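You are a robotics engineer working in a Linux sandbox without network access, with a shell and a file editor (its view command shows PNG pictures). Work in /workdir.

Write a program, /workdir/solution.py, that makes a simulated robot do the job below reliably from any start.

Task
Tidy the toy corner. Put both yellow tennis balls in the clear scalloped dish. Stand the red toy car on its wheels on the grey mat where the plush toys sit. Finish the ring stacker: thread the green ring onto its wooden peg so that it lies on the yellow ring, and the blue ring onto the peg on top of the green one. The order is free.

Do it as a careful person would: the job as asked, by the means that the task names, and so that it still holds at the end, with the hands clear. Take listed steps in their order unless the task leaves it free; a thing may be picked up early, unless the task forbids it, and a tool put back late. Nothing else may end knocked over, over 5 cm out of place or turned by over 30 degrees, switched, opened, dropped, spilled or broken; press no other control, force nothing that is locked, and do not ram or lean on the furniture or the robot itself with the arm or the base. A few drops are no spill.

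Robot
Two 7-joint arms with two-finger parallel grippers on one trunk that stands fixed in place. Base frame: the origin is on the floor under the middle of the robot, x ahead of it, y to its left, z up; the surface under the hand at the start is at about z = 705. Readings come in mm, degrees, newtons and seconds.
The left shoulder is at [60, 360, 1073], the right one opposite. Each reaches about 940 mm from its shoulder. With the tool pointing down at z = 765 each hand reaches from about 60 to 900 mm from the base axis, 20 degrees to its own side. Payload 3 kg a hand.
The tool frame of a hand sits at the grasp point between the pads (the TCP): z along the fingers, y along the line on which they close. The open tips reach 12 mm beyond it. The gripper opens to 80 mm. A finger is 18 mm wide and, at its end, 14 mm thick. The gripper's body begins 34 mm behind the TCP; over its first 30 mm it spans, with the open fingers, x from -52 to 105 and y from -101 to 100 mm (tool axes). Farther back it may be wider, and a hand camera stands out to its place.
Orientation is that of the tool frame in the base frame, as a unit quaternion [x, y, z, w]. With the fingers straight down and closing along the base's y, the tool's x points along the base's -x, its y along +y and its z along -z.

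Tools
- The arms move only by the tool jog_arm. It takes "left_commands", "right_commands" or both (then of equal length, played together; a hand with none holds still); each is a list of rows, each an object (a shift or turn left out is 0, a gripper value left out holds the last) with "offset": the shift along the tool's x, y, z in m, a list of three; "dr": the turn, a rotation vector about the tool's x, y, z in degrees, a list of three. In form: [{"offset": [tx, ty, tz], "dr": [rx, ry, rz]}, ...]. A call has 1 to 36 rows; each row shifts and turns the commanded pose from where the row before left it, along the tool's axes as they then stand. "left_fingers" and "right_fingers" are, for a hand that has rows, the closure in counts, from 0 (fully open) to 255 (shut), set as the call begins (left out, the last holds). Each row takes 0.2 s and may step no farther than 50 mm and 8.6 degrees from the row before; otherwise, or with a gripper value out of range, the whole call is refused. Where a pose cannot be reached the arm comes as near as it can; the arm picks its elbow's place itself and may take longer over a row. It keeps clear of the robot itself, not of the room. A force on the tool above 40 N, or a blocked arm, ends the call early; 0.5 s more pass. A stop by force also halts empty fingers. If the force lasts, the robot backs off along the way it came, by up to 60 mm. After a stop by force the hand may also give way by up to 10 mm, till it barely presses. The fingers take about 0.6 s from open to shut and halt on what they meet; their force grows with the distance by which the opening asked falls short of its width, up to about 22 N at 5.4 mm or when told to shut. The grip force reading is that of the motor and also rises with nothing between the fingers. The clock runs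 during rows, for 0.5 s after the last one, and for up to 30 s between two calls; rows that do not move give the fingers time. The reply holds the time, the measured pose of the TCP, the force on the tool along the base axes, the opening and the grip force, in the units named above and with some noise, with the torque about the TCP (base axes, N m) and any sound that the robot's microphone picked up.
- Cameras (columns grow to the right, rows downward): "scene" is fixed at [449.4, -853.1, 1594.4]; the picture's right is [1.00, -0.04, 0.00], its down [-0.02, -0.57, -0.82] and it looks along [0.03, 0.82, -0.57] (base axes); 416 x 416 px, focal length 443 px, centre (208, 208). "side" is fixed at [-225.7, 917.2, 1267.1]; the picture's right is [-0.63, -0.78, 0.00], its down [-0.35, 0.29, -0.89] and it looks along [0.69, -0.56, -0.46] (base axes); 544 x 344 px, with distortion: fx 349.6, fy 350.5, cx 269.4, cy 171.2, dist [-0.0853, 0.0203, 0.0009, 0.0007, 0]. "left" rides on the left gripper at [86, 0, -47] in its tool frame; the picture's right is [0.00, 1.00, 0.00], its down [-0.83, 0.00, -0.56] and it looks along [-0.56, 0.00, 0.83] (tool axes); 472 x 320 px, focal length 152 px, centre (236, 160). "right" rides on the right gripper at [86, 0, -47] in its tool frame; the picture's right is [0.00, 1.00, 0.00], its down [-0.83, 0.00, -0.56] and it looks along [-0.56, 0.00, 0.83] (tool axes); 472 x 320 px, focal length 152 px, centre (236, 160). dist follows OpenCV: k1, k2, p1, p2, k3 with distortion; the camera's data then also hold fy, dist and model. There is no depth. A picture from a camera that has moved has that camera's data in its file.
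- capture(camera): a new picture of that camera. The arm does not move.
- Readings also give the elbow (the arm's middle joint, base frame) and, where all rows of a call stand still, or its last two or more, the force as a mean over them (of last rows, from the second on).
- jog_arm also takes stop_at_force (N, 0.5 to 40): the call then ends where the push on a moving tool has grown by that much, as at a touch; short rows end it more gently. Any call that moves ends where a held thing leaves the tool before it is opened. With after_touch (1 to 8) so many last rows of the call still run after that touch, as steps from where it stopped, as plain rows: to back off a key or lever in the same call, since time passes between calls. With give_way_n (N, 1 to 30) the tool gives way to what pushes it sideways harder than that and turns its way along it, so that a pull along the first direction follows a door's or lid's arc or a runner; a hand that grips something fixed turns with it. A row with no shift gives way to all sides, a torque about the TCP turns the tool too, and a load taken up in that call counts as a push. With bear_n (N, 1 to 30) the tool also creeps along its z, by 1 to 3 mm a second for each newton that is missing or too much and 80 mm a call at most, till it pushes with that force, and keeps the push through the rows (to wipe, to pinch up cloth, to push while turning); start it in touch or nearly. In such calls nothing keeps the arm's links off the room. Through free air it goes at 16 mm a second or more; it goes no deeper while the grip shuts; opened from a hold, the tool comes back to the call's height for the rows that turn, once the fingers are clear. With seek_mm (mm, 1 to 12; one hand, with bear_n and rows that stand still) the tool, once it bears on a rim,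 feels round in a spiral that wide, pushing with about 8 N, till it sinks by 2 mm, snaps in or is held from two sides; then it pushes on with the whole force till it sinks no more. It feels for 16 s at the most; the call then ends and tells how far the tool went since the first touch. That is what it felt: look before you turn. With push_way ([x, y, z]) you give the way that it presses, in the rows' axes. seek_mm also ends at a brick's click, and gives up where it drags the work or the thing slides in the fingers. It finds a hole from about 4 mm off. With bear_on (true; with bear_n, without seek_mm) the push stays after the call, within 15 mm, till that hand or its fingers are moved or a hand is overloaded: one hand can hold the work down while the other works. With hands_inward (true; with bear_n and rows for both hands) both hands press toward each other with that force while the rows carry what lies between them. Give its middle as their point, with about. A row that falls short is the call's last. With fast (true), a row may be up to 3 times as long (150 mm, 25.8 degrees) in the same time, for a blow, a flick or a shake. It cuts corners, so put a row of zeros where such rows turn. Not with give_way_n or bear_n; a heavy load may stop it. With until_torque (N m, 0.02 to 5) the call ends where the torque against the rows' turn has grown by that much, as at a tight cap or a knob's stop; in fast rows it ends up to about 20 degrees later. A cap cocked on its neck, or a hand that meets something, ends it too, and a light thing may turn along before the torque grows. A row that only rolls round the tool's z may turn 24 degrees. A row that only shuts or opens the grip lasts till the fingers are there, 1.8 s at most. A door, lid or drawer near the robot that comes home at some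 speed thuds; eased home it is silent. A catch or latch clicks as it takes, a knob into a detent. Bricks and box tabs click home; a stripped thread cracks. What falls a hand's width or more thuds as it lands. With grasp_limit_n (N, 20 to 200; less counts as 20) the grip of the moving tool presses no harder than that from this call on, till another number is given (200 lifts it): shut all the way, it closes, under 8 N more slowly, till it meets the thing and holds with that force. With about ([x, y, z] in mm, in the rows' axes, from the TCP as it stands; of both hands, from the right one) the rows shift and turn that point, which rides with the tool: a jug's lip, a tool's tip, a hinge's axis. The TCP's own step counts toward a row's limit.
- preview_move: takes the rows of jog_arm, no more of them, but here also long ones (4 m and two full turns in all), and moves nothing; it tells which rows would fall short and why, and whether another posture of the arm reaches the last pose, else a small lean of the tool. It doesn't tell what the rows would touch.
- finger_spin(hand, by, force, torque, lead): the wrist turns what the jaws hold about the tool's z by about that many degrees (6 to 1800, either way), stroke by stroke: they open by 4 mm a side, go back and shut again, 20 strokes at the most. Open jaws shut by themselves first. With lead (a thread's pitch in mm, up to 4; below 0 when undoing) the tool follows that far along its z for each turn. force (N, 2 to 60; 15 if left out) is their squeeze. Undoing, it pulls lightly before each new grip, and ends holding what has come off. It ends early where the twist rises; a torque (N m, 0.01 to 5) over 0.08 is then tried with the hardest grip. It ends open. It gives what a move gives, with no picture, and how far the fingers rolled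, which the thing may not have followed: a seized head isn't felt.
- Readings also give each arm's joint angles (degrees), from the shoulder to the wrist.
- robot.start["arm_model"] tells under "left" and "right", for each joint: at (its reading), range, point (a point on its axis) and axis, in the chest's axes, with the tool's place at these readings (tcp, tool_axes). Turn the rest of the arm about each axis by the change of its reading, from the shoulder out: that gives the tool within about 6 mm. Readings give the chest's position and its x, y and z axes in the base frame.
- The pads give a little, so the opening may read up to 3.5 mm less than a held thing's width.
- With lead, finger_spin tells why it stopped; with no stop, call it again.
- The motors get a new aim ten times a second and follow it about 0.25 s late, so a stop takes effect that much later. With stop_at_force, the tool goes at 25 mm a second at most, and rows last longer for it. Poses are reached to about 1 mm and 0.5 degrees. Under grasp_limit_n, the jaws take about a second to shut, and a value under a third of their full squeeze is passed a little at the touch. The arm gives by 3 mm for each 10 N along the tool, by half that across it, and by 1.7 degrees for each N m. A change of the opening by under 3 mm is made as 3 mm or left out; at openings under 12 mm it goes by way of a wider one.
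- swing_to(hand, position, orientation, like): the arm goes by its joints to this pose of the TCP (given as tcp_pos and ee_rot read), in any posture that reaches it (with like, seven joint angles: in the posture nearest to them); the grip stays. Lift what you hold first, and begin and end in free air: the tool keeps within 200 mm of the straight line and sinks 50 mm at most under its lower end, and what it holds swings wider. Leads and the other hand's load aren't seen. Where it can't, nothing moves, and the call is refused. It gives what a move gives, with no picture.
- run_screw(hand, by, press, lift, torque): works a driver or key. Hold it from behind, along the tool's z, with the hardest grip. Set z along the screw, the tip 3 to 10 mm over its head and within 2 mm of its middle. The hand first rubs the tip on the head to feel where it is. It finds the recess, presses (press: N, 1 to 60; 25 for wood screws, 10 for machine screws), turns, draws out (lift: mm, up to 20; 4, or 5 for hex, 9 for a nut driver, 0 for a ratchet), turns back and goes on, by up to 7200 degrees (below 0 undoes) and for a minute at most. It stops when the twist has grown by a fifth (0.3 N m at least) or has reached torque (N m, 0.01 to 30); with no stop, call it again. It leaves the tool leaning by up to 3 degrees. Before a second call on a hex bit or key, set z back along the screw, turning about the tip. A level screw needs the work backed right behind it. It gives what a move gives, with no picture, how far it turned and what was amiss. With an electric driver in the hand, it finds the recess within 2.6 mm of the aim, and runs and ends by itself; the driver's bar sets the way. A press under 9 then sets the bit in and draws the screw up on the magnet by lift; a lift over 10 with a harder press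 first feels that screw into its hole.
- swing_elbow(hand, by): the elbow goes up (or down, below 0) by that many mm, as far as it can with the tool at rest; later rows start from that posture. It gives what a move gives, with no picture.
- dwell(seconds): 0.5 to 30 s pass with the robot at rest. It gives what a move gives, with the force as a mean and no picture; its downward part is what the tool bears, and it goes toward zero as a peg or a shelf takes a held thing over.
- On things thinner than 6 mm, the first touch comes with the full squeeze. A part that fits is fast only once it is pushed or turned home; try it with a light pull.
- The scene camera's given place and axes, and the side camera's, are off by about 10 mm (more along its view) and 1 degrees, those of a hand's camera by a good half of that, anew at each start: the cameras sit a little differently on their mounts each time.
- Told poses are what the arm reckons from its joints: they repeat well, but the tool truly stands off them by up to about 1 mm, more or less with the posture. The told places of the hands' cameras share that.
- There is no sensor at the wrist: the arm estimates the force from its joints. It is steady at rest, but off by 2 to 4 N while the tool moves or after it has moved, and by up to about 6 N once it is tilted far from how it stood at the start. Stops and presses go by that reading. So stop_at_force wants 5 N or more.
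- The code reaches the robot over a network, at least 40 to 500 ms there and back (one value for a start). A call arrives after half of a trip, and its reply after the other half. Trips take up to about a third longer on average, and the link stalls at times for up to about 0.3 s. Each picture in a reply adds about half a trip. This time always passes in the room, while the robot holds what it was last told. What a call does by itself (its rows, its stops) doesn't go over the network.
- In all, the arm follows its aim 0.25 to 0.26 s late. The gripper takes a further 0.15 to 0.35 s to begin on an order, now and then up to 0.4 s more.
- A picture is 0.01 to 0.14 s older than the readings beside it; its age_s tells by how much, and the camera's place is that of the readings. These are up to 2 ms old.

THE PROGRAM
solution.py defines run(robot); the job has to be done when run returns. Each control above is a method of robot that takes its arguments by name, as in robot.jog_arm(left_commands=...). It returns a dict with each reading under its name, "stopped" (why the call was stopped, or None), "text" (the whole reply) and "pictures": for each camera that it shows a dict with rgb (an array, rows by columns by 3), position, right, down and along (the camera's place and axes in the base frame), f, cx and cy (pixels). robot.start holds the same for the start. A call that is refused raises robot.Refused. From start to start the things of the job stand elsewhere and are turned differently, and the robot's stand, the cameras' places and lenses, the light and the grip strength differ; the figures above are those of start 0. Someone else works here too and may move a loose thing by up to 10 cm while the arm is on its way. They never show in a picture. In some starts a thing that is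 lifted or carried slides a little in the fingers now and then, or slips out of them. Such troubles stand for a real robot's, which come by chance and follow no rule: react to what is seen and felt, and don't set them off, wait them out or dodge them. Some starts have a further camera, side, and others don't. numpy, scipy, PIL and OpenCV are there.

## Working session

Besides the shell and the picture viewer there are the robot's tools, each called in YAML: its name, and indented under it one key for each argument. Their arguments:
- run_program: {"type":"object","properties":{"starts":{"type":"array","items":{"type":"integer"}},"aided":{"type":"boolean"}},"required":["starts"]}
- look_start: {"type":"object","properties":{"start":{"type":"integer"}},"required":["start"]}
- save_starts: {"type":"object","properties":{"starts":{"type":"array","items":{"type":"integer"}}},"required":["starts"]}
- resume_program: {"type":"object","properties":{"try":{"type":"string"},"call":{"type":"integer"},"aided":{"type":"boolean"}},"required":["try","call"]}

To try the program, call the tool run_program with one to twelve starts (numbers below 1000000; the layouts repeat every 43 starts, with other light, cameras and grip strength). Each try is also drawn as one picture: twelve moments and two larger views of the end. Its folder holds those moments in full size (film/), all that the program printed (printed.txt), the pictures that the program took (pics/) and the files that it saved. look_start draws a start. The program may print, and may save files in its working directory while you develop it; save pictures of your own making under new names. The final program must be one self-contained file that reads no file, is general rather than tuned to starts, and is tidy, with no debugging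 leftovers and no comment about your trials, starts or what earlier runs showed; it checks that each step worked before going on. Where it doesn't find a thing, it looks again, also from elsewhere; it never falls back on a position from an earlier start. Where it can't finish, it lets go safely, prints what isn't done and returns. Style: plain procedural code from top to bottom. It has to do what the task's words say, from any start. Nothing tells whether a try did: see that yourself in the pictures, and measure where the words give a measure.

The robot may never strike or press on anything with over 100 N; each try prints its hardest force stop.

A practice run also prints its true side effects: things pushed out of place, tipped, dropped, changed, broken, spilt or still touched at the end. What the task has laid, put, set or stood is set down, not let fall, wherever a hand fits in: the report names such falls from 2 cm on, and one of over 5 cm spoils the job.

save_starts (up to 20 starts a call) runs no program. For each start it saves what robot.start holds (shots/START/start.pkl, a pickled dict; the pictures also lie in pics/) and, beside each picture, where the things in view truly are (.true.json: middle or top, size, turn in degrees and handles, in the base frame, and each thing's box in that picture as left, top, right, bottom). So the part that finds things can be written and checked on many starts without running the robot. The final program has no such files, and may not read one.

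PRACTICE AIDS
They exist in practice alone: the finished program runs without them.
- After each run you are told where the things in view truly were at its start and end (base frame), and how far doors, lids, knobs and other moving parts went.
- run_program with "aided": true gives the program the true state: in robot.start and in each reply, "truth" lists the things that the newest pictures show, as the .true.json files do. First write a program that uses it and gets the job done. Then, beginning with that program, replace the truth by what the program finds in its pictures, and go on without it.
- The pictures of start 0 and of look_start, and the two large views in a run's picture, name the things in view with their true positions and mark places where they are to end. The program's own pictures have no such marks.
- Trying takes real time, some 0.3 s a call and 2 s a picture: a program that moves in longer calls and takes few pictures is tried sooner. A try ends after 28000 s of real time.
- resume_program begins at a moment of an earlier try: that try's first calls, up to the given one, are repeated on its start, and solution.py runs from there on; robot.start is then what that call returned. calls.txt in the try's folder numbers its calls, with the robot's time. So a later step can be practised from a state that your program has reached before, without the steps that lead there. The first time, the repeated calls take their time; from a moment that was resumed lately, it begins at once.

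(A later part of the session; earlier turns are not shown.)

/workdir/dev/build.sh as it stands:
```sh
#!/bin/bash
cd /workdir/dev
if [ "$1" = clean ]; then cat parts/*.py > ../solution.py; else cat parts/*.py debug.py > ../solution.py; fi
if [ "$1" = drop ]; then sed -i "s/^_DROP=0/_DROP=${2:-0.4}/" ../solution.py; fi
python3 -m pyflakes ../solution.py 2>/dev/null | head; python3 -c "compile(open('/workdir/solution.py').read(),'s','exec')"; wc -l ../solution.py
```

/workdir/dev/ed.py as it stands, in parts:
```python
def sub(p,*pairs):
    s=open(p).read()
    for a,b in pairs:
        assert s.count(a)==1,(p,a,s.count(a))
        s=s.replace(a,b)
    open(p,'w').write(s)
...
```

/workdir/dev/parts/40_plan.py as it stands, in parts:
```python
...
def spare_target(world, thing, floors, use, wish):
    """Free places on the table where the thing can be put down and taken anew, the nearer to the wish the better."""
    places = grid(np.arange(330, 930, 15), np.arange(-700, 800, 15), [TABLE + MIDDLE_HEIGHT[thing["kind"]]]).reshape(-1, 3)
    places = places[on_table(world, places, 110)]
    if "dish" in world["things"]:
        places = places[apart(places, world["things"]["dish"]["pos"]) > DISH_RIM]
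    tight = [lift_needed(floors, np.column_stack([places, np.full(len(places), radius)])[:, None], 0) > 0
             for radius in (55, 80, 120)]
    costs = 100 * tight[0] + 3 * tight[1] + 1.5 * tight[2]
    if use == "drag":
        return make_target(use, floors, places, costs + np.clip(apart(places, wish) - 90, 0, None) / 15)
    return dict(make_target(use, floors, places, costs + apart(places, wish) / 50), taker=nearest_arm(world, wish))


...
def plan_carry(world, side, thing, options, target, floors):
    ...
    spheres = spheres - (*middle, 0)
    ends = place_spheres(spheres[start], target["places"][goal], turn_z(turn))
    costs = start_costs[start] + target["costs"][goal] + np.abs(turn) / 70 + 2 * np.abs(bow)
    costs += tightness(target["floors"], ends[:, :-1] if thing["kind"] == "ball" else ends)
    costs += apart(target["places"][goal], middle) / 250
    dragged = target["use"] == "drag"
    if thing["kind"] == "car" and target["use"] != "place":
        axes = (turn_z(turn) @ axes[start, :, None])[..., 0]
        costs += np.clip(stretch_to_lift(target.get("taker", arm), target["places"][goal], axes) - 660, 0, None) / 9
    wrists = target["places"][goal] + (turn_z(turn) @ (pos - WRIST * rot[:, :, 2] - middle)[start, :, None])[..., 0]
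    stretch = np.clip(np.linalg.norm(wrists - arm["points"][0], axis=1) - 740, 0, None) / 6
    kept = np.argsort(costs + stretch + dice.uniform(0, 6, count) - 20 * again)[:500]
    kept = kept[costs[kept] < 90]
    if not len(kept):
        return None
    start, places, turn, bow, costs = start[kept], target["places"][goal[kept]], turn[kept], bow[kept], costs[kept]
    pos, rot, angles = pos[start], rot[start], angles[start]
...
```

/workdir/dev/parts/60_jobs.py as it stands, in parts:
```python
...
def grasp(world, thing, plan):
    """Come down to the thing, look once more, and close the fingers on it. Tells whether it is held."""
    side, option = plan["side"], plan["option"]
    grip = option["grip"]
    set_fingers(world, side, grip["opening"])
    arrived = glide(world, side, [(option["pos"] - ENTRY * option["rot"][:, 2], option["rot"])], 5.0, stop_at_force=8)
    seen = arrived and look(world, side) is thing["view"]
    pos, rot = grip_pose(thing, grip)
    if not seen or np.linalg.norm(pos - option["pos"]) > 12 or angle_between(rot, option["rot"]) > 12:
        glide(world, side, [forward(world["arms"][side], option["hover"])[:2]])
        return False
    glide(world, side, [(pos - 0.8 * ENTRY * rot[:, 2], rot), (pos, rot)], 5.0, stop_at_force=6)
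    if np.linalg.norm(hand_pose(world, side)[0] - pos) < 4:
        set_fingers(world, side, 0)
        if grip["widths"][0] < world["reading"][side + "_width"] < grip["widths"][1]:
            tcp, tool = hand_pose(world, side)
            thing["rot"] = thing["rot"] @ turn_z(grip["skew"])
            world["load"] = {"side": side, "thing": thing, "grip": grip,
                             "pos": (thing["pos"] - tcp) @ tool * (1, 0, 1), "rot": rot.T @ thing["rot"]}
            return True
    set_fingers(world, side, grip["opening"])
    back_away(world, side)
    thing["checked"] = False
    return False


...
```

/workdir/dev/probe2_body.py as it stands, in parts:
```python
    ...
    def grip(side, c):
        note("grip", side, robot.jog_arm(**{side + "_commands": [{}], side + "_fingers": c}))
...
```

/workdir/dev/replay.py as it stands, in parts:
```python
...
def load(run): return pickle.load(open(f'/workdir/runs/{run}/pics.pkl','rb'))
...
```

```bash
cd /workdir/dev; cp -r parts /tmp/parts_v2; python3 - <<'E'
from ed import *
sub('parts/40_plan.py',
("axes) - 660, 0, None) / 9","axes) - 610, 0, None) / 10"),
("- 90, 0, None) / 15)","- 90, 0, None) / 30)"))
sub('parts/60_jobs.py',
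('''                             "pos": (thing["pos"] - tcp) @ tool * (1, 0, 1), "rot": rot.T @ thing["rot"]}''',
 '''                             "pos": (pos - tcp) @ tool * (1, 0, 1) - thing["rot"] @ grip["offset"] @ rot,
                             "rot": rot.T @ thing["rot"]}'''))
E
./build.sh; cat t_carplan.py; time python3 t_carplan.py $(seq 0 29) 2>&1 | tail -50
```

```text
1541 ../solution.py
from t_plan import *
for n in map(int,sys.argv[1:]):
    w=true_world(n); choose_rest_postures(w); out=[]; th=w['things']['car']
    for tr in range(5):
        p=plan_pick(w,th,0.01)
        if p is None: out.append('NONE'); break
        o=p['option']; zs=np.array([q[0][2] for q in p['path']])-o['pos'][2]
        turn=wrap(heading_of(p['path'][-1][1][:,0])-heading_of(o['rot'][:,0]))
        out.append('%s %s%s c%.0f L%.0f t%.0f z%.0f %s'%(p['side'][0],p['use'],'S%d'%o['grip']['skew'] if o['grip']['skew'] else '',p['cost'],np.degrees(np.arccos(-o['rot'][2,2])),turn,zs.max(),(p['place']-w['corner'])[:2].round()))
        th['pos']=p['place']; th['rot']=turn_z(turn+o['grip']['skew'])@th['rot']
        if p['use']=='place': break
        th['shifts']+=1
    print(n,' | '.join(out),flush=True)
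0 l place c5 L35 t36 z18 [145. 195.]
1 r place c4 L43 t8 z18 [105. 150.]
2 l place c14 L49 t0 z18 [155. 150.]
3 l place c5 L49 t11 z18 [145. 150.]
4 l drag c22 L38 t73 z0 [68. 45.] | l place c3 L0 t0 z18 [ 95. 195.]
5 l shiftS-16 c30 L49 t25 z18 [103. 101.] | l place c2 L24 t1 z18 [145. 165.]
6 l drag c24 L30 t62 z0 [118.  10.] | l place c1 L0 t0 z18 [135. 150.]
7 r drag c23 L30 t-56 z0 [  68. -189.] | r place c8 L35 t0 z18 [ 95. 120.]
8 l drag c22 L38 t67 z0 [133. -74.] | l place c2 L0 t13 z18 [135. 165.]
9 r drag c30 L38 t66 z0 [  68. -169.] | l place c3 L43 t0 z18 [155. 150.]
10 l drag c22 L46 t-60 z0 [ 83. -40.] | l place c3 L35 t3 z18 [145. 150.]
11 l place c4 L35 t4 z18 [135. 180.]
12 l place c3 L49 t0 z18 [135. 150.]
13 r drag c26 L21 t1 z0 [  88. -290.] | l place c4 L35 t5 z18 [135. 165.]
14 r place c9 L24 t127 z18 [ 95. 135.]
15 r place c12 L35 t87 z18 [105. 105.]
16 r drag c26 L21 t-108 z0 [  83. -219.] | r shift c36 L0 t0 z68 [-187.  156.] | l place c4 L24 t-155 z18 [145. 225.]
17 l drag c24 L21 t91 z0 [ 68. 101.] | l place c3 L0 t0 z18 [ 95. 195.]
18 r drag c19 L21 t-78 z0 [ 133. -325.] | r place c5 L35 t10 z18 [105. 150.]
19 l drag c31 L21 t99 z0 [118. 115.] | l place c1 L0 t0 z18 [135. 150.]
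20 r shiftS36 c46 L49 t58 z24 [83. 41.] | l place c2 L24 t0 z18 [135. 180.]
21 l drag c32 L30 t66 z0 [163.  20.] | l place c2 L35 t12 z18 [155. 180.]
22 l place c2 L43 t0 z18 [145. 150.]
23 l place c2 L35 t27 z18 [135. 150.]
24 r place c8 L49 t-24 z18 [ 95. 120.]
25 r drag c28 L30 t-97 z0 [   8. -140.] | l place c4 L12 t0 z18 [125. 150.]
26 l place c7 L49 t21 z18 [155. 150.]
27 r drag c31 L30 t-9 z0 [   3. -264.] | r shift c34 L0 t-18 z18 [-327.  141.] | l place c6 L35 t25 z18 [105. 150.]
28 l place c3 L49 t0 z18 [155. 150.]
29 r drag c20 L38 t-60 z0 [ 103. -114.] | l place c4 L49 t2 z18 [155. 150.]
real	1m14.310s
user	1m10.493s
sys	0m3.909s
```

```bash
cd /workdir; ls runs | tail -15; grep -n "look 2[89]\|look 3[0-6]" runs/014_start105/log.txt | cut -c1-260; grep -n "moved" runs/014_start105/log.txt
```

```text
013_start106
013_start20
013_start63
014_start102
014_start105
014_start113
014_start149
014_start86
014_start87
014_start88
014_start90
014_start91
014_start93
014_start95
014_start99
140: #99 look 28 left di(q0.80 d168)[-0.9  1.7] baH[ 0.7 -1.4  1.9]
147: #104 look 29 left di(q0.75 d259)[-2.3  0. ] ba(q0.94 d243)[ 0.6 -1.2] ma(q0.44 d271)@[662. 235. 705.]
150: #106 look 30 left ba(q0.91 d247)[ 1. -1.]
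154: #109 look 31 left ba(q0.94 d147)[ 0.7 -1.1]
159: #113 look 32 scene di(q0.80 d1072)[-1.3 -0.9] st(q0.42 d932)[ 0.3 -1. ] ba(q0.79 d1093)[ 0.8 -1. ] bl(q0.81 d883)[-0.1 -0.3] ma(q0.68 d1158)@[662. 235. 705.] baH[ 0.5 -1.  11.5] ca(q0.98 d1225)[ 0.4 -1.1]y-1 bl?(q0.81 d883)[-31.2  30.8]
161: #115 look 33 left di(q0.70 d152)[-1.9  1.7] ba(q0.95 d151)[ 0.5 -1.1] baH[ 1.3 -4.8 17.5]
171: #121 look 34 left di(q0.83 d260)[-2.3 -1.3] ba(q0.92 d263)[ 0.3 -0.9] ma(q0.43 d315)@[662. 235. 705.] ba(q0.82 d255)[-0.5 -1. ]
173: #123 look 35 left di(q0.78 d366)[-3.1 -1.5] ba(q0.73 d340)[ 0.1 -0.9] ma(q0.49 d330)@[662. 235. 705.] ba(q0.67 d400)[-0.2 -0.8] ca(q0.99 d294)[ 0.6 -1.2]y-0
177: #126 look 36 left di(q0.86 d387)[-3.  -1.6] ba(q0.76 d419)[ 0.2 -0.9] bl(q0.82 d182)[-0.1 -0.5] ba(q0.69 d356)[-0.2 -0.6]
39:      moved toy car [931.0, 183.0, 736.0] -> [840.0, 291.0, 736.0]
54:      moved toy car [840.0, 291.0, 736.0] -> [816.0, 415.0, 754.0]
62:      moved toy car [816.0, 415.0, 754.0] -> [817.0, 414.0, 736.0]
80:      moved green stacking ring [334.0, -69.0, 714.0] -> [490.0, -71.0, 760.0]
84:      moved green stacking ring [490.0, -71.0, 760.0] -> [668.0, -74.0, 872.0]
89:      moved green stacking ring [668.0, -74.0, 872.0] -> [679.0, -153.0, 872.0]
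96:      moved green stacking ring [679.0, -153.0, 872.0] -> [679.0, -153.0, 784.0]
110:      moved blue stacking ring [522.0, -65.0, 714.0] -> [676.0, -73.0, 871.0]
115:      moved blue stacking ring [676.0, -73.0, 871.0] -> [679.0, -153.0, 872.0]
124:      moved blue stacking ring [679.0, -153.0, 872.0] -> [680.0, -154.0, 802.0]
```

```bash
cd /workdir; sed -n 136,180p runs/014_start105/log.txt | cut -c1-230; ls runs/014_start105; python3 - <<'E'
import pickle
P=pickle.load(open('/workdir/runs/014_start105/pics.pkl','rb'))
for i,p in enumerate(P[25:],26):
    print(i,p[0],[(u['name'][:6],u['centre'],u.get('yaw')) for u in p[3] if 'centre' in u and ('dish' in u['name'] or 'ball' in u['name'])])
E
```

```text
t216 grasp ball left place True (0.4s)
  #96 t219 jog_arm l 5  p [642.9 344.1 760.2] q [10, 38, -6, 113, -19, 35, -54]  F [0.6, 0.4, 0.5] w 43.7  
 #97 look 27 scene di(q0.78 d1073)[-1.4 -1.2] st(q0.47 d930)[ 0.3 -0.9] baH[ 0.6 -0.8  1.7] bl(q0.81 d883)[-0.2 -0.3] ca(q0.98 d1226)[ 0.5 -1.1]y-1 bl?(q0.81 d883)[-31.1  30.3]
  #98 t224 jog_arm l 13  p [670.  170.5 785.4] q [22, 43, -2, 98, -15, 49, -44]  F [-0.4, 0.3, -1.0] w 43.7  
 #99 look 28 left di(q0.80 d168)[-0.9  1.7] baH[ 0.7 -1.4  1.9]
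t224 carry place [669.8 173.4 743. ] (3.4s)
  #100 t226 jog_arm l 1  p [669.9 171.9 785.2] q [21, 43, -2, 98, -14, 48, -45]  F [-1.4, -0.3, -0.6] w 43.7  
  #101 t228 jog_arm l 10  p [669.6 173.2 746.7] q [21, 48, -2, 96, -15, 46, -44]  F [-0.6, 1.0, -0.6] w 43.7  
t228 lower True z 0.2 (0.0s)
  #102 t229 jog_arm l 1 0 p [669.6 173.2 746.8] q [21, 48, -2, 96, -15, 46, -44]  F [-0.6, 1.0, 0.0] w 79.8  
  #103 t233 jog_arm l 10  p [673.2 159.9 895. ] q [21, 33, 0, 97, -14, 60, -46]  F [0.7, -1.2, -0.4] w 79.8  
 #104 look 29 left di(q0.75 d259)[-2.3  0. ] ba(q0.94 d243)[ 0.6 -1.2] ma(q0.44 d271)@[662. 235. 705.]
t233 plan_pick ball@[292. 534. 738.] left place c10.2 head 180 lean 30 -> [678.  89. 743.] (1.9s)
  #105 t239 swing_to l   p [319.2 534.  884.6] q [-1, -5, -26, 154, -18, 59, -14] dq 7 F [0.2, -0.3, 1.2] w 79.8  
 #106 look 30 left ba(q0.91 d247)[ 1. -1.]
t239 plan_pick ball@[292. 534. 738.] left place c9.7 head 180 lean 30 -> [679.  88. 748.] (1.8s)
  #107 t242 jog_arm l 1  p [319.3 534.1 884.6] q [-1, -4, -26, 153, -17, 60, -14]  F [0.1, -0.7, 1.6] w 79.8  
  #108 t246 jog_arm l 20  p [319.  533.9 785.8] q [3, 16, -29, 153, -8, 41, -19]  F [0.4, 0.7, 0.6] w 79.8  
 #109 look 31 left ba(q0.94 d147)[ 0.7 -1.1]
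  #110 t249 jog_arm l 11  p [294.1 534.4 741.9] q [0, 24, -26, 155, -5, 31, -22]  F [0.7, 1.0, 0.3] w 79.8  
  #111 t252 jog_arm l 1 255 p [293.7 534.6 742. ] q [0, 24, -26, 155, -5, 31, -22]  F [-0.2, 0.6, 0.6] w 44.5  
t252 grasp ball left place True (0.1s)
  #112 t259 jog_arm l 30  p [521.4 167.2 772.5] q [31, 34, -4, 116, -17, 56, -22]  F [0.3, -0.3, -1.1] w 43.7  
 #113 look 32 scene di(q0.80 d1072)[-1.3 -0.9] st(q0.42 d932)[ 0.3 -1. ] ba(q0.79 d1093)[ 0.8 -1. ] bl(q0.81 d883)[-0.1 -0.3] ma(q0.68 d1158)@[662. 235. 705.] baH[ 0.5 -1.  11.5] ca(q0.98 d1225)[ 0.4 -1.1]y-1 bl?(q0.81 d883)[-31.2
  #114 t265 jog_arm l 14  p [690.7  88.3 789.5] q [31, 59, -2, 68, -20, 75, -40]  F [-0.3, -0.3, -1.6] w 40.9  
 #115 look 33 left di(q0.70 d152)[-1.9  1.7] ba(q0.95 d151)[ 0.5 -1.1] baH[ 1.3 -4.8 17.5]
t265 carry place [690.5  92.3 743. ] (3.0s)
  #116 t266 jog_arm l 1  p [690.9  89.8 789.8] q [31, 59, -3, 68, -20, 75, -40]  F [-0.7, -0.4, -1.0] w 40.9  
  #117 t269 jog_arm l 11  p [690.6  90.  753. ] q [30, 63, -3, 66, -21, 73, -39]  F [-1.2, -1.2, 1.3] w 40.9 stopped in row 11 (left hand): the force on the tool changed by as much as was asked; the commanded pose now lies on the 
t269 glide short by [-0.4 -0.4  6. ] (0.0s)
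  #118 t270 jog_arm l 2  p [690.8  89.9 752.9] q [30, 63, -3, 66, -21, 73, -39]  F [-0.7, -0.4, 0.1] w 40.9 stopped in row 2 (left hand): the force on the tool changed by as much as was asked; the commanded pose now lies on the ro
t270 glide short by [-0.2 -0.5  5.9] (0.0s)
t270 lower True z 5.9 (0.0s)
  #119 t271 jog_arm l 1 0 p [690.6  89.8 753.1] q [30, 63, -2, 66, -20, 73, -39]  F [-1.5, -0.4, 1.4] w 79.8  
  #120 t274 jog_arm l 10  p [696.9  65.7 897. ] q [32, 54, -2, 61, -20, 87, -42]  F [1.0, 0.3, 0.1] w 79.8  
 #121 look 34 left di(q0.83 d260)[-2.3 -1.3] ba(q0.92 d263)[ 0.3 -0.9] ma(q0.43 d315)@[662. 235. 705.] ba(q0.82 d255)[-0.5 -1. ]
  #122 t278 swing_to l   p [742.1 402.4 909.9] q [-1, 41, -4, 80, 2, 71, -5] dq 0 F [0.6, -0.6, 0.8] w 79.8  
 #123 look 35 left di(q0.78 d366)[-3.1 -1.5] ba(q0.73 d340)[ 0.1 -0.9] ma(q0.49 d330)@[662. 235. 705.] ba(q0.67 d400)[-0.2 -0.8] ca(q0.99 d294)[ 0.6 -1.2]y-0
t278 check_on car True (1.3s)
  #124 t282 swing_to l   p [ 838.   284.9 1188.6] q [17, 35, -12, 58, -12, 70, -44] dq 2 F [-0.5, -0.6, -0.5] w 79.8  
  #125 t285 swing_to l   p [ 642.  -175.9  889.2] q [55, 56, -10, 65, -31, 58, -84] dq 1 F [0.2, -1.4, -1.4] w 79.8  
 #126 look 36 left di(q0.86 d387)[-3.  -1.6] ba(q0.76 d419)[ 0.2 -0.9] bl(q0.82 d182)[-0.1 -0.5] ba(q0.69 d356)[-0.2 -0.6]
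t285 check_on blue True (1.5s)
  #127 t288 swing_to l   p [ 666.4   92.5 1136.6] q [29, 14, -3, 94, -10, 65, -52] dq 1 F [0.7, -1.0, -0.2] w 79.8  
  #128 t291 swing_to l   p [ 360.5  480.1 1095.2] q [-23, -42, 1, 153, 1, 69, -23] dq 1 F [-0.2, 0.0, -0.2] w 79.8  
calls.txt
film
film.png
heights.npy
log.txt
pics
pics.pkl
printed.txt
solution.py
26 left [('tennis', [630.0, 404.0, 738.0], -76.0), ('clear ', [680.0, 137.0, 720.0], 164.0), ('tennis', [291.0, 535.0, 738.0], 68.0)]
27 scene [('tennis', [642.0, 346.0, 755.0], -76.0), ('clear ', [680.0, 137.0, 720.0], 164.0), ('tennis', [291.0, 535.0, 738.0], 68.0)]
28 left [('tennis', [669.0, 173.0, 780.0], -76.0), ('clear ', [680.0, 137.0, 720.0], 164.0), ('tennis', [291.0, 535.0, 738.0], 68.0)]
29 left [('tennis', [669.0, 175.0, 742.0], -76.0), ('clear ', [680.0, 137.0, 720.0], 164.0), ('tennis', [291.0, 535.0, 738.0], 68.0)]
30 left [('tennis', [669.0, 175.0, 742.0], -76.0), ('clear ', [680.0, 137.0, 720.0], 164.0), ('tennis', [291.0, 535.0, 738.0], 68.0)]
31 left [('tennis', [669.0, 175.0, 742.0], -76.0), ('clear ', [680.0, 137.0, 720.0], 164.0), ('tennis', [291.0, 535.0, 738.0], 68.0)]
32 scene [('tennis', [669.0, 175.0, 742.0], -76.0), ('clear ', [680.0, 137.0, 720.0], 164.0), ('tennis', [520.0, 170.0, 757.0], 6.0)]
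33 left [('tennis', [669.0, 175.0, 742.0], -76.0), ('clear ', [680.0, 137.0, 720.0], 164.0), ('tennis', [689.0, 95.0, 768.0], -10.0), ('pink a', [1000.0, -209.0, 759.0], -90.0)]
34 left [('tennis', [670.0, 175.0, 742.0], -76.0), ('clear ', [682.0, 138.0, 720.0], 165.0), ('tennis', [684.0, 95.0, 742.0], -12.0), ('pink a', [1000.0, -209.0, 759.0], -90.0)]
35 left [('tennis', [670.0, 175.0, 742.0], -76.0), ('clear ', [682.0, 138.0, 720.0], 165.0), ('tennis', [684.0, 95.0, 742.0], -12.0)]
36 left [('tennis', [670.0, 175.0, 742.0], -76.0), ('clear ', [682.0, 138.0, 720.0], 165.0), ('tennis', [684.0, 95.0, 742.0], -12.0)]
```

run_program:
  starts: [93,133,135,138,139,142,145,146,148,150,154,156]
  aided: true

```text
start 93: the program ran to its end; ended at 342 s after 142 calls; force stops 0; side effects: none; picture: runs/015_start93/film.png
truly, at the start (base frame, mm): tennis ball middle [642.0, 303.0, 738.0], turned 168.0 degrees; clear scalloped dish middle [598.0, -79.0, 720.0], turned 168.0 degrees; tennis ball middle [362.0, 293.0, 738.0], turned -72.0 degrees; toy car middle [906.0, -163.0, 736.0], turned 87.0 degrees; grey top top [915.0, 208.0, 705.0], turned -90.0 degrees; green stacking ring middle [300.0, -155.0, 714.0], turned -174.0 degrees; ring stacker middle [865.0, -359.0, 776.0], turned -115.0 degrees; blue stacking ring middle [537.0, -374.0, 714.0], turned 68.0 degrees
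truly, at the end (base frame, mm): tennis ball middle [600.0, -47.0, 742.0], turned 168.0 degrees; clear scalloped dish middle [598.0, -79.0, 720.0], turned 168.0 degrees; tennis ball middle [571.0, -123.0, 742.0], turned -127.0 degrees; toy car middle [807.0, 91.0, 736.0], turned 23.0 degrees; grey top top [915.0, 208.0, 705.0], turned -90.0 degrees; green stacking ring middle [865.0, -361.0, 784.0], turned -117.0 degrees; ring stacker middle [865.0, -359.0, 776.0], turned -115.0 degrees; blue stacking ring middle [865.0, -359.0, 802.0], turned 95.0 degrees
truly, parts that move: shape sorter lid turns from 0 (shut) to 115 (open) degrees: -0 at the start, -0 to -0 on the way, -0 at the end; rear wheels of the red toy car turns from 0 (shut) to 360 (open) degrees: 0 at the start, -313.2 to 0 on the way, -309.5 at the end; front wheels of the red toy car turns from 0 (shut) to 360 (open) degrees: 0 at the start, -0.7 to 1.3 on the way, 1.3 at the end
end t342 pics 38 cpu 71

start 133: the program ran to its end; ended at 281 s after 126 calls; force stops 0; side effects: none; picture: runs/015_start133/film.png
truly, at the start (base frame, mm): tennis ball middle [520.0, 314.0, 738.0], turned 160.0 degrees; clear scalloped dish middle [615.0, 0.0, 720.0], turned 180.0 degrees; tennis ball middle [367.0, 57.0, 738.0], turned -143.0 degrees; toy car middle [921.0, 127.0, 736.0], turned -94.0 degrees; grey top top [915.0, 408.0, 705.0], turned -90.0 degrees; green stacking ring middle [456.0, -315.0, 714.0], turned 10.0 degrees; ring stacker middle [888.0, -196.0, 776.0], turned -15.0 degrees; blue stacking ring middle [590.0, -178.0, 714.0], turned -88.0 degrees; rear wheels of the red toy car middle [924.0, 163.0, 721.0], turned to -0.0 degrees (shut 0.0, open 360.0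); front wheels of the red toy car middle [918.0, 91.0, 721.0], turned to -0.0 degrees (shut 0.0, open 360.0); red cube block middle [680.0, -390.0, 721.0], turned -90.0 degrees
truly, at the end (base frame, mm): tennis ball middle [662.0, -4.0, 742.0], turned 174.0 degrees; clear scalloped dish middle [615.0, 0.0, 720.0], turned 180.0 degrees; tennis ball middle [579.0, 7.0, 742.0], turned -143.0 degrees; toy car middle [855.0, 336.0, 736.0], turned -15.0 degrees; grey top top [915.0, 408.0, 705.0], turned -90.0 degrees; green stacking ring middle [888.0, -196.0, 784.0], turned 68.0 degrees; ring stacker middle [888.0, -196.0, 776.0], turned -15.0 degrees; blue stacking ring middle [888.0, -197.0, 802.0], turned -121.0 degrees
truly, parts that move: rear wheels of the red toy car turns from 0 (shut) to 360 (open) degrees: -0 at the start, -4.1 to 1.3 on the way, -4.1 at the end; front wheels of the red toy car turns from 0 (shut) to 360 (open) degrees: -0 at the start, -378.5 to -0 on the way, -378.5 at the end; left birch drawer slides from 0 (shut) to 304 (open) mm: 0 at the start, 0 to 0 on the way, 0 at the end; shape sorter lid turns from 0 (shut) to 115 (open) degrees: -0 at the start, -0 to -0 on the way, -0 at the end; top grey drawer slides from 0 (shut) to 296 (open) mm: 0 at the start, 0 to 0 on the way, 0 at the end; middle grey drawer slides from 0 (shut) to 296 (open) mm: 0 at the start, 0 to 0 on the way, 0 at the end
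end t281 pics 36 cpu 68

start 135: the program ran to its end; ended at 273 s after 127 calls; force stops 0; side effects: none; picture: runs/015_start135/film.png
truly, at the start (base frame, mm): tennis ball middle [625.0, 467.0, 738.0], turned 175.0 degrees; clear scalloped dish middle [487.0, 159.0, 720.0], turned 132.0 degrees; tennis ball middle [338.0, 554.0, 738.0], turned 109.0 degrees; toy car middle [941.0, 192.0, 736.0], turned 87.0 degrees; grey top top [865.0, 458.0, 705.0], turned -90.0 degrees; green stacking ring middle [354.0, -137.0, 714.0], turned -160.0 degrees; ring stacker middle [838.0, -49.0, 776.0], turned -128.0 degrees; blue stacking ring middle [682.0, -142.0, 714.0], turned 76.0 degrees; red cube block middle [630.0, -340.0, 721.0], turned -90.0 degrees; yellow stacking ring middle [838.0, -49.0, 766.0], turned -128.0 degrees; orange stacking ring middle [838.0, -49.0, 748.0], turned -128.0 degrees; blue cylinder block middle [608.0, -393.0, 724.0], turned -73.0 degrees; shape sorter lid middle [763.0, -415.0, 794.0], turned to -0.0 degrees (shut 0.0, open 115.0); red stacking ring middle [838.0, -49.0, 730.0], turned -128.0 degrees
truly, at the end (base frame, mm): tennis ball middle [510.0, 114.0, 742.0], turned -175.0 degrees; clear scalloped dish middle [487.0, 159.0, 720.0], turned 132.0 degrees; tennis ball middle [465.0, 190.0, 742.0], turned 109.0 degrees; toy car middle [806.0, 385.0, 736.0], turned 175.0 degrees; grey top top [865.0, 458.0, 705.0], turned -90.0 degrees; green stacking ring middle [840.0, -49.0, 784.0], turned -169.0 degrees; ring stacker middle [838.0, -49.0, 776.0], turned -128.0 degrees; blue stacking ring middle [839.0, -49.0, 802.0], turned 76.0 degrees; green hexagon block middle [608.0, -499.0, 724.0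], turned -39.0 degrees
truly, parts that move: shape sorter lid turns from 0 (shut) to 115 (open) degrees: -0 at the start, -0 to -0 on the way, -0 at the end; front wheels of the red toy car turns from 0 (shut) to 360 (open) degrees: -0 at the start, -2 to -0 on the way, -2 at the end; rear wheels of the red toy car turns from 0 (shut) to 360 (open) degrees: -0 at the start, -0 to 367.3 on the way, 366.6 at the end
end t273 pics 37 cpu 63

start 138: the program ran to its end; ended at 315 s after 139 calls; force stops 0; side effects: none; picture: runs/015_start138/film.png
truly, at the start (base frame, mm): tennis ball middle [611.0, 319.0, 738.0], turned -33.0 degrees; clear scalloped dish middle [550.0, -87.0, 720.0], turned -90.0 degrees; tennis ball middle [478.0, 170.0, 738.0], turned 44.0 degrees; toy car middle [925.0, -134.0, 736.0], turned -46.0 degrees; grey top top [915.0, 309.0, 705.0], turned -90.0 degrees; green stacking ring middle [353.0, -101.0, 714.0], turned 154.0 degrees; ring stacker middle [682.0, -289.0, 776.0], turned -13.0 degrees; blue stacking ring middle [530.0, -427.0, 714.0], turned -90.0 degrees; yellow stacking ring middle [682.0, -289.0, 766.0], turned -13.0 degrees; orange stacking ring middle [682.0, -289.0, 748.0], turned -13.0 degrees; red stacking ring middle [682.0, -289.0, 730.0], turned -13.0 degrees; red cube block middle [680.0, -490.0, 721.0], turned -90.0 degrees; blue cylinder block middle [658.0, -543.0, 724.0], turned -73.0 degrees
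truly, at the end (base frame, mm): tennis ball middle [567.0, -60.0, 742.0], turned -33.0 degrees; clear scalloped dish middle [550.0, -87.0, 720.0], turned -90.0 degrees; tennis ball middle [514.0, -124.0, 742.0], turned 71.0 degrees; toy car middle [867.0, 237.0, 736.0], turned 26.0 degrees; grey top top [915.0, 309.0, 705.0], turned -90.0 degrees; green stacking ring middle [684.0, -289.0, 784.0], turned 153.0 degrees; ring stacker middle [682.0, -289.0, 776.0], turned -13.0 degrees; blue stacking ring middle [682.0, -288.0, 802.0], turned -71.0 degrees
truly, parts that move: left birch drawer slides from 0 (shut) to 304 (open) mm: 0 at the start, 0 to 0 on the way, 0 at the end; shape sorter lid turns from 0 (shut) to 115 (open) degrees: -0 at the start, -0 to -0 on the way, -0 at the end; rear wheels of the red toy car turns from 0 (shut) to 360 (open) degrees: -0 at the start, -0.7 to 2.9 on the way, 0.4 at the end; front wheels of the red toy car turns from 0 (shut) to 360 (open) degrees: -0 at the start, -329.6 to 0.9 on the way, -329 at the end; top grey drawer slides from 0 (shut) to 296 (open) mm: 0 at the start, 0 to 0 on the way, 0 at the end; middle grey drawer slides from 0 (shut) to 296 (open) mm: 0 at the start, 0 to 0 on the way, 0 at the end
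end t315 pics 38 cpu 69

start 139: the program ran to its end; ended at 329 s after 153 calls; force stops 0; side effects: none; picture: runs/015_start139/film.png
truly, at the start (base frame, mm): tennis ball middle [581.0, 607.0, 738.0], turned 41.0 degrees; clear scalloped dish middle [550.0, 367.0, 720.0], turned -90.0 degrees; tennis ball middle [402.0, 593.0, 738.0], turned -92.0 degrees; toy car middle [916.0, 232.0, 736.0], turned -131.0 degrees; grey top top [915.0, 508.0, 705.0], turned -90.0 degrees; green stacking ring middle [372.0, 76.0, 714.0], turned -71.0 degrees; ring stacker middle [686.0, 56.0, 776.0], turned 85.0 degrees; blue stacking ring middle [565.0, -49.0, 714.0], turned -8.0 degrees; yellow stacking ring middle [686.0, 56.0, 766.0], turned 85.0 degrees; orange stacking ring middle [686.0, 56.0, 748.0], turned 85.0 degrees; red stacking ring middle [686.0, 56.0, 730.0], turned 85.0 degrees
truly, at the end (base frame, mm): tennis ball middle [599.0, 375.0, 742.0], turned 39.0 degrees; clear scalloped dish middle [550.0, 367.0, 720.0], turned -90.0 degrees; tennis ball middle [515.0, 385.0, 742.0], turned -92.0 degrees; toy car middle [845.0, 435.0, 736.0], turned 176.0 degrees; grey top top [915.0, 508.0, 705.0], turned -90.0 degrees; green stacking ring middle [686.0, 58.0, 784.0], turned -73.0 degrees; ring stacker middle [686.0, 56.0, 776.0], turned 85.0 degrees; blue stacking ring middle [685.0, 57.0, 802.0], turned -8.0 degrees
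truly, parts that move: shape sorter lid turns from 0 (shut) to 115 (open) degrees: -0 at the start, -0 to -0 on the way, -0 at the end; front wheels of the red toy car turns from 0 (shut) to 360 (open) degrees: -0 at the start, -270.7 to -0 on the way, -269.6 at the end; rear wheels of the red toy car turns from 0 (shut) to 360 (open) degrees: -0 at the start, -275.7 to 124.7 on the way, 124.7 at the end
t60 grasp car left drag False (0.3s)
t66 approach car FAILED (4.4s)
t78 forget car@[919. 234. 736.] (0.0s)
t78 plan_pick car@[967. 288. 736.] NONE (0.2s)
t82 approach car FAILED (2.0s)
end t329 pics 42 cpu 75

start 142: the program ran to its end; ended at 302 s after 133 calls; force stops 0; side effects: none; picture: runs/015_start142/film.png
truly, at the start (base frame, mm): tennis ball middle [585.0, 387.0, 738.0], turned -82.0 degrees; clear scalloped dish middle [635.0, 150.0, 720.0], turned 93.0 degrees; tennis ball middle [332.0, 361.0, 738.0], turned 117.0 degrees; toy car middle [874.0, -75.0, 736.0], turned -153.0 degrees; grey top top [865.0, 458.0, 705.0], turned -90.0 degrees; green stacking ring middle [339.0, -347.0, 714.0], turned 141.0 degrees; ring stacker middle [650.0, -230.0, 776.0], turned -90.0 degrees; blue stacking ring middle [523.0, -153.0, 714.0], turned -87.0 degrees; yellow stacking ring middle [650.0, -230.0, 766.0], turned -90.0 degrees; orange stacking ring middle [650.0, -230.0, 748.0], turned -90.0 degrees; red stacking ring middle [650.0, -230.0, 730.0], turned -90.0 degrees; red cube block middle [630.0, -340.0, 721.0], turned -90.0 degrees; blue cylinder block middle [608.0, -393.0, 724.0], turned -73.0 degrees; shape sorter lid middle [763.0, -415.0, 794.0], turned to -0.0 degrees (shut 0.0, open 115.0); yellow triangle block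 middle [635.0, -443.0, 724.0], turned -56.0 degrees; shape sorter box middle [765.0, -415.0, 747.0], turned -90.0 degrees
truly, at the end (base frame, mm): tennis ball middle [674.0, 170.0, 742.0], turned -82.0 degrees; clear scalloped dish middle [635.0, 150.0, 720.0], turned 93.0 degrees; tennis ball middle [597.0, 138.0, 742.0], turned 117.0 degrees; toy car middle [807.0, 384.0, 736.0], turned -155.0 degrees; grey top top [865.0, 458.0, 705.0], turned -90.0 degrees; green stacking ring middle [650.0, -231.0, 784.0], turned 157.0 degrees; ring stacker middle [650.0, -230.0, 776.0], turned -90.0 degrees; blue stacking ring middle [651.0, -229.0, 802.0], turned -87.0 degrees; green hexagon block middle [608.0, -499.0, 724.0], turned -39.0 degrees
truly, parts that move: shape sorter lid turns from 0 (shut) to 115 (open) degrees: -0 at the start, -0 to -0 on the way, -0 at the end; front wheels of the red toy car turns from 0 (shut) to 360 (open) degrees: 0 at the start, 0 to 0.6 on the way, 0.6 at the end; rear wheels of the red toy car turns from 0 (shut) to 360 (open) degrees: 0 at the start, 0 to 311.9 on the way, 311.9 at the end
end t302 pics 38 cpu 72

start 145: the program ran to its end; ended at 386 s after 163 calls; force stops 0; side effects: none; picture: runs/015_start145/film.png
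truly, at the start (base frame, mm): tennis ball middle [676.0, 303.0, 738.0], turned 60.0 degrees; clear scalloped dish middle [697.0, -23.0, 720.0], turned 176.0 degrees; tennis ball middle [335.0, 183.0, 738.0], turned 20.0 degrees; toy car middle [894.0, -140.0, 736.0], turned -67.0 degrees; grey top top [915.0, 209.0, 705.0], turned -90.0 degrees; green stacking ring middle [401.0, -181.0, 714.0], turned -14.0 degrees; ring stacker middle [698.0, -357.0, 776.0], turned -161.0 degrees; blue stacking ring middle [645.0, -207.0, 714.0], turned -31.0 degrees; yellow stacking ring middle [698.0, -357.0, 766.0], turned -162.0 degrees; orange stacking ring middle [698.0, -357.0, 748.0], turned -162.0 degrees; red stacking ring middle [698.0, -357.0, 730.0], turned -161.0 degrees
truly, at the end (base frame, mm): tennis ball middle [745.0, -7.0, 742.0], turned 73.0 degrees; clear scalloped dish middle [697.0, -23.0, 720.0], turned 176.0 degrees; tennis ball middle [661.0, -16.0, 742.0], turned 21.0 degrees; toy car middle [845.0, 253.0, 736.0], turned -125.0 degrees; grey top top [915.0, 209.0, 705.0], turned -90.0 degrees; green stacking ring middle [699.0, -358.0, 784.0], turned -14.0 degrees; ring stacker middle [698.0, -357.0, 776.0], turned -161.0 degrees; blue stacking ring middle [697.0, -355.0, 802.0], turned -46.0 degrees
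truly, parts that move: left birch drawer slides from 0 (shut) to 304 (open) mm: 0 at the start, 0 to 0 on the way, 0 at the end; shape sorter lid turns from 0 (shut) to 115 (open) degrees: -0 at the start, -0 to -0 on the way, -0 at the end; front wheels of the red toy car turns from 0 (shut) to 360 (open) degrees: -0 at the start, -1.5 to 9 on the way, 9 at the end; top grey drawer slides from 0 (shut) to 296 (open) mm: 0 at the start, 0 to 0 on the way, 0 at the end; rear wheels of the red toy car turns from 0 (shut) to 360 (open) degrees: -0 at the start, -3.5 to 207 on the way, 206 at the end; middle grey drawer slides from 0 (shut) to 296 (open) mm: 0 at the start, 0 to 0 on the way, 0 at the end
end t386 pics 42 cpu 79

start 146: the program ran to its end; ended at 292 s after 123 calls; force stops 0; side effects: none; picture: runs/015_start146/film.png
truly, at the start (base frame, mm): tennis ball middle [518.0, 361.0, 738.0], turned 16.0 degrees; clear scalloped dish middle [550.0, 186.0, 720.0], turned -90.0 degrees; tennis ball middle [329.0, 380.0, 738.0], turned -64.0 degrees; toy car middle [879.0, 49.0, 736.0], turned -118.0 degrees; grey top top [915.0, 309.0, 705.0], turned -90.0 degrees; green stacking ring middle [416.0, -188.0, 714.0], turned -55.0 degrees; ring stacker middle [566.0, -139.0, 776.0], turned 22.0 degrees; blue stacking ring middle [657.0, -274.0, 714.0], turned -115.0 degrees; yellow stacking ring middle [566.0, -139.0, 766.0], turned 22.0 degrees; orange stacking ring middle [566.0, -139.0, 748.0], turned 22.0 degrees; red stacking ring middle [566.0, -139.0, 730.0], turned 22.0 degrees; front wheels of the red toy car middle [862.0, 17.0, 721.0], turned to -0.0 degrees (shut 0.0, open 360.0)
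truly, at the end (base frame, mm): tennis ball middle [591.0, 174.0, 742.0], turned 61.0 degrees; clear scalloped dish middle [550.0, 186.0, 720.0], turned -90.0 degrees; tennis ball middle [514.0, 205.0, 742.0], turned -65.0 degrees; toy car middle [859.0, 235.0, 736.0], turned -22.0 degrees; grey top top [915.0, 309.0, 705.0], turned -90.0 degrees; green stacking ring middle [567.0, -141.0, 784.0], turned -55.0 degrees; ring stacker middle [566.0, -139.0, 776.0], turned 22.0 degrees; blue stacking ring middle [567.0, -140.0, 802.0], turned -115.0 degrees
truly, parts that move: front wheels of the red toy car turns from 0 (shut) to 360 (open) degrees: -0 at the start, -2 to -0 on the way, -2 at the end; left birch drawer slides from 0 (shut) to 304 (open) mm: 0 at the start, 0 to 0 on the way, 0 at the end; shape sorter lid turns from 0 (shut) to 115 (open) degrees: -0 at the start, -0 to -0 on the way, -0 at the end; rear wheels of the red toy car turns from 0 (shut) to 360 (open) degrees: -0 at the start, -156.6 to -0 on the way, -155.1 at the end
end t292 pics 35 cpu 55

start 148: the program ran to its end; ended at 319 s after 131 calls; force stops 0; side effects: none; picture: runs/015_start148/film.png
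truly, at the start (base frame, mm): tennis ball middle [630.0, 404.0, 738.0], turned -76.0 degrees; clear scalloped dish middle [680.0, 137.0, 720.0], turned 164.0 degrees; tennis ball middle [291.0, 535.0, 738.0], turned 68.0 degrees; toy car middle [931.0, 183.0, 736.0], turned 62.0 degrees; grey top top [865.0, 458.0, 705.0], turned -90.0 degrees; green stacking ring middle [334.0, -69.0, 714.0], turned -47.0 degrees; ring stacker middle [678.0, -153.0, 776.0], turned -128.0 degrees; blue stacking ring middle [522.0, -65.0, 714.0], turned -5.0 degrees; yellow stacking ring middle [678.0, -153.0, 766.0], turned -128.0 degrees; orange stacking ring middle [678.0, -153.0, 748.0], turned -128.0 degrees; red stacking ring middle [678.0, -153.0, 730.0], turned -128.0 degrees; red cube block middle [630.0, -340.0, 721.0], turned -90.0 degrees; blue cylinder block middle [608.0, -393.0, 724.0], turned -73.0 degrees; shape sorter lid middle [763.0, -415.0, 794.0], turned to -0.0 degrees (shut 0.0, open 115.0); yellow triangle block middle [635.0, -443.0, 724.0], turned -56.0 degrees; shape sorter box middle [765.0, -415.0, 747.0], turned -90.0 degrees
truly, at the end (base frame, mm): tennis ball middle [667.0, 173.0, 742.0], turned -76.0 degrees; clear scalloped dish middle [680.0, 137.0, 720.0], turned 164.0 degrees; tennis ball middle [660.0, 82.0, 742.0], turned -3.0 degrees; toy car middle [805.0, 385.0, 736.0], turned 177.0 degrees; grey top top [865.0, 458.0, 705.0], turned -90.0 degrees; green stacking ring middle [679.0, -152.0, 784.0], turned -43.0 degrees; ring stacker middle [678.0, -153.0, 776.0], turned -128.0 degrees; blue stacking ring middle [679.0, -154.0, 802.0], turned -6.0 degrees; green hexagon block middle [608.0, -499.0, 724.0], turned -39.0 degrees
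truly, parts that move: shape sorter lid turns from 0 (shut) to 115 (open) degrees: -0 at the start, -0 to -0 on the way, -0 at the end; rear wheels of the red toy car turns from 0 (shut) to 360 (open) degrees: 0 at the start, -0.1 to 3.3 on the way, 1.8 at the end; front wheels of the red toy car turns from 0 (shut) to 360 (open) degrees: 0 at the start, -1.3 to 387.6 on the way, 385.6 at the end
end t319 pics 37 cpu 62

start 150: the program ran to its end; ended at 321 s after 132 calls; force stops 0; side effects: none; picture: runs/015_start150/film.png
truly, at the start (base frame, mm): tennis ball middle [603.0, 565.0, 738.0], turned -48.0 degrees; clear scalloped dish middle [653.0, 263.0, 720.0], turned 50.0 degrees; tennis ball middle [384.0, 640.0, 738.0], turned 171.0 degrees; toy car middle [951.0, 223.0, 736.0], turned -71.0 degrees; grey top top [865.0, 659.0, 705.0], turned -90.0 degrees; green stacking ring middle [288.0, 92.0, 714.0], turned 159.0 degrees; ring stacker middle [650.0, -7.0, 776.0], turned -90.0 degrees; blue stacking ring middle [480.0, -67.0, 714.0], turned -90.0 degrees; yellow stacking ring middle [650.0, -7.0, 766.0], turned -90.0 degrees; orange stacking ring middle [650.0, -7.0, 748.0], turned -90.0 degrees; red stacking ring middle [650.0, -7.0, 730.0], turned -90.0 degrees; red cube block middle [630.0, -140.0, 721.0], turned -90.0 degrees; blue cylinder block middle [608.0, -193.0, 724.0], turned -73.0 degrees; shape sorter lid middle [763.0, -215.0, 794.0], turned to -0.0 degrees (shut 0.0, open 115.0); yellow triangle block middle [635.0, -243.0, 724.0], turned -56.0 degrees; green hexagon block middle [608.0, -299.0, 724.0], turned -39.0 degrees
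truly, at the end (base frame, mm): tennis ball middle [693.0, 237.0, 742.0], turned -48.0 degrees; clear scalloped dish middle [653.0, 263.0, 720.0], turned 50.0 degrees; tennis ball middle [625.0, 287.0, 742.0], turned 171.0 degrees; toy car middle [806.0, 584.0, 736.0], turned -29.0 degrees; grey top top [865.0, 659.0, 705.0], turned -90.0 degrees; green stacking ring middle [651.0, -8.0, 784.0], turned -137.0 degrees; ring stacker middle [650.0, -7.0, 776.0], turned -90.0 degrees; blue stacking ring middle [650.0, -6.0, 802.0], turned -90.0 degrees; glockenspiel mallet middle [512.0, -470.0, 713.0], turned -90.0 degrees; toy glockenspiel middle [600.0, -470.0, 718.0], turned -90.0 degrees
truly, parts that move: shape sorter lid turns from 0 (shut) to 115 (open) degrees: -0 at the start, -0 to -0 on the way, -0 at the end; left birch drawer slides from 0 (shut) to 304 (open) mm: 0 at the start, 0 to 0 on the way, 0 at the end; rear wheels of the red toy car turns from 0 (shut) to 360 (open) degrees: -0 at the start, -0.2 to 3.7 on the way, 1.1 at the end; front wheels of the red toy car turns from 0 (shut) to 360 (open) degrees: -0 at the start, -1210.1 to -0 on the way, -1209.6 at the end; top grey drawer slides from 0 (shut) to 296 (open) mm: 0 at the start, 0 to 0 on the way, 0 at the end; middle birch drawer slides from 0 (shut) to 304 (open) mm: 0 at the start, 0 to 0 on the way, 0 at the end; music box crank turns from 0 (shut) to 360 (open) degrees: -0 at the start, -0 to -0 on the way, -0 at the end; music box drum turns from 0 (shut) to 360 (open) degrees: 0 at the start, 0 to 0 on the way, 0 at the end
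t185 grasp blue right place False (0.2s)
end t321 pics 38 cpu 66

start 154: the program ran to its end; ended at 317 s after 133 calls; force stops 0; side effects: none; picture: runs/015_start154/film.png
truly, at the start (base frame, mm): tennis ball middle [591.0, 355.0, 738.0], turned 44.0 degrees; clear scalloped dish middle [550.0, 137.0, 720.0], turned -90.0 degrees; tennis ball middle [393.0, 356.0, 738.0], turned -88.0 degrees; toy car middle [894.0, -17.0, 736.0], turned -59.0 degrees; grey top top [915.0, 309.0, 705.0], turned -90.0 degrees; green stacking ring middle [362.0, -218.0, 714.0], turned 14.0 degrees; ring stacker middle [694.0, -204.0, 776.0], turned -35.0 degrees; blue stacking ring middle [550.0, -290.0, 714.0], turned -140.0 degrees; yellow stacking ring middle [694.0, -204.0, 766.0], turned -35.0 degrees; orange stacking ring middle [694.0, -204.0, 748.0], turned -35.0 degrees; red stacking ring middle [694.0, -204.0, 730.0], turned -35.0 degrees
truly, at the end (base frame, mm): tennis ball middle [558.0, 167.0, 742.0], turned 44.0 degrees; clear scalloped dish middle [550.0, 137.0, 720.0], turned -90.0 degrees; tennis ball middle [524.0, 90.0, 742.0], turned -72.0 degrees; toy car middle [860.0, 234.0, 736.0], turned -55.0 degrees; grey top top [915.0, 309.0, 705.0], turned -90.0 degrees; green stacking ring middle [695.0, -204.0, 784.0], turned 28.0 degrees; ring stacker middle [694.0, -204.0, 776.0], turned -35.0 degrees; blue stacking ring middle [695.0, -204.0, 802.0], turned -140.0 degrees
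truly, parts that move: shape sorter lid turns from 0 (shut) to 115 (open) degrees: -0 at the start, -0 to -0 on the way, -0 at the end; front wheels of the red toy car turns from 0 (shut) to 360 (open) degrees: -0 at the start, -319.3 to -0 on the way, -319.1 at the end; rear wheels of the red toy car turns from 0 (shut) to 360 (open) degrees: -0 at the start, -315.5 to -0 on the way, -313.8 at the end
t68 grasp car right drag False (0.3s)
end t317 pics 34 cpu 62

start 156: the program ran to its end; ended at 349 s after 153 calls; force stops 0; side effects: none; picture: runs/015_start156/film.png
truly, at the start (base frame, mm): tennis ball middle [704.0, 239.0, 738.0], turned 25.0 degrees; clear scalloped dish middle [635.0, -55.0, 720.0], turned -24.0 degrees; tennis ball middle [407.0, 322.0, 738.0], turned -144.0 degrees; toy car middle [877.0, -44.0, 736.0], turned -138.0 degrees; grey top top [965.0, 209.0, 705.0], turned -90.0 degrees; green stacking ring middle [419.0, -348.0, 714.0], turned -82.0 degrees; ring stacker middle [920.0, -382.0, 776.0], turned -124.0 degrees; blue stacking ring middle [612.0, -374.0, 714.0], turned -50.0 degrees; yellow stacking ring middle [920.0, -382.0, 766.0], turned -124.0 degrees; red cube block middle [730.0, -590.0, 721.0], turned -90.0 degrees; orange stacking ring middle [920.0, -382.0, 748.0], turned -124.0 degrees; red stacking ring middle [920.0, -382.0, 730.0], turned -124.0 degrees; left birch drawer middle [481.0, -306.0, 591.0], slid to 0.0 (shut 0.0, open 304.0)
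truly, at the end (base frame, mm): tennis ball middle [681.0, -70.0, 742.0], turned 51.0 degrees; clear scalloped dish middle [635.0, -55.0, 720.0], turned -24.0 degrees; tennis ball middle [614.0, -22.0, 742.0], turned -163.0 degrees; toy car middle [892.0, 178.0, 736.0], turned -167.0 degrees; grey top top [965.0, 209.0, 705.0], turned -90.0 degrees; green stacking ring middle [920.0, -381.0, 784.0], turned -37.0 degrees; ring stacker middle [920.0, -382.0, 776.0], turned -124.0 degrees; blue stacking ring middle [920.0, -381.0, 802.0], turned -7.0 degrees
truly, parts that move: left birch drawer slides from 0 (shut) to 304 (open) mm: 0 at the start, 0 to 0 on the way, 0 at the end; shape sorter lid turns from 0 (shut) to 115 (open) degrees: -0 at the start, -0 to -0 on the way, -0 at the end; top grey drawer slides from 0 (shut) to 296 (open) mm: 0 at the start, 0 to 0 on the way, 0 at the end; front wheels of the red toy car turns from 0 (shut) to 360 (open) degrees: -0 at the start, -0.1 to 321.2 on the way, 316.3 at the end; rear wheels of the red toy car turns from 0 (shut) to 360 (open) degrees: -0 at the start, -1.2 to 673.2 on the way, 312.2 at the end; middle grey drawer slides from 0 (shut) to 296 (open) mm: 0 at the start, 0 to 0 on the way, 0 at the end
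t253 STOP swing_to  it found no way there; nothing moved
end t349 pics 41 cpu 84
```

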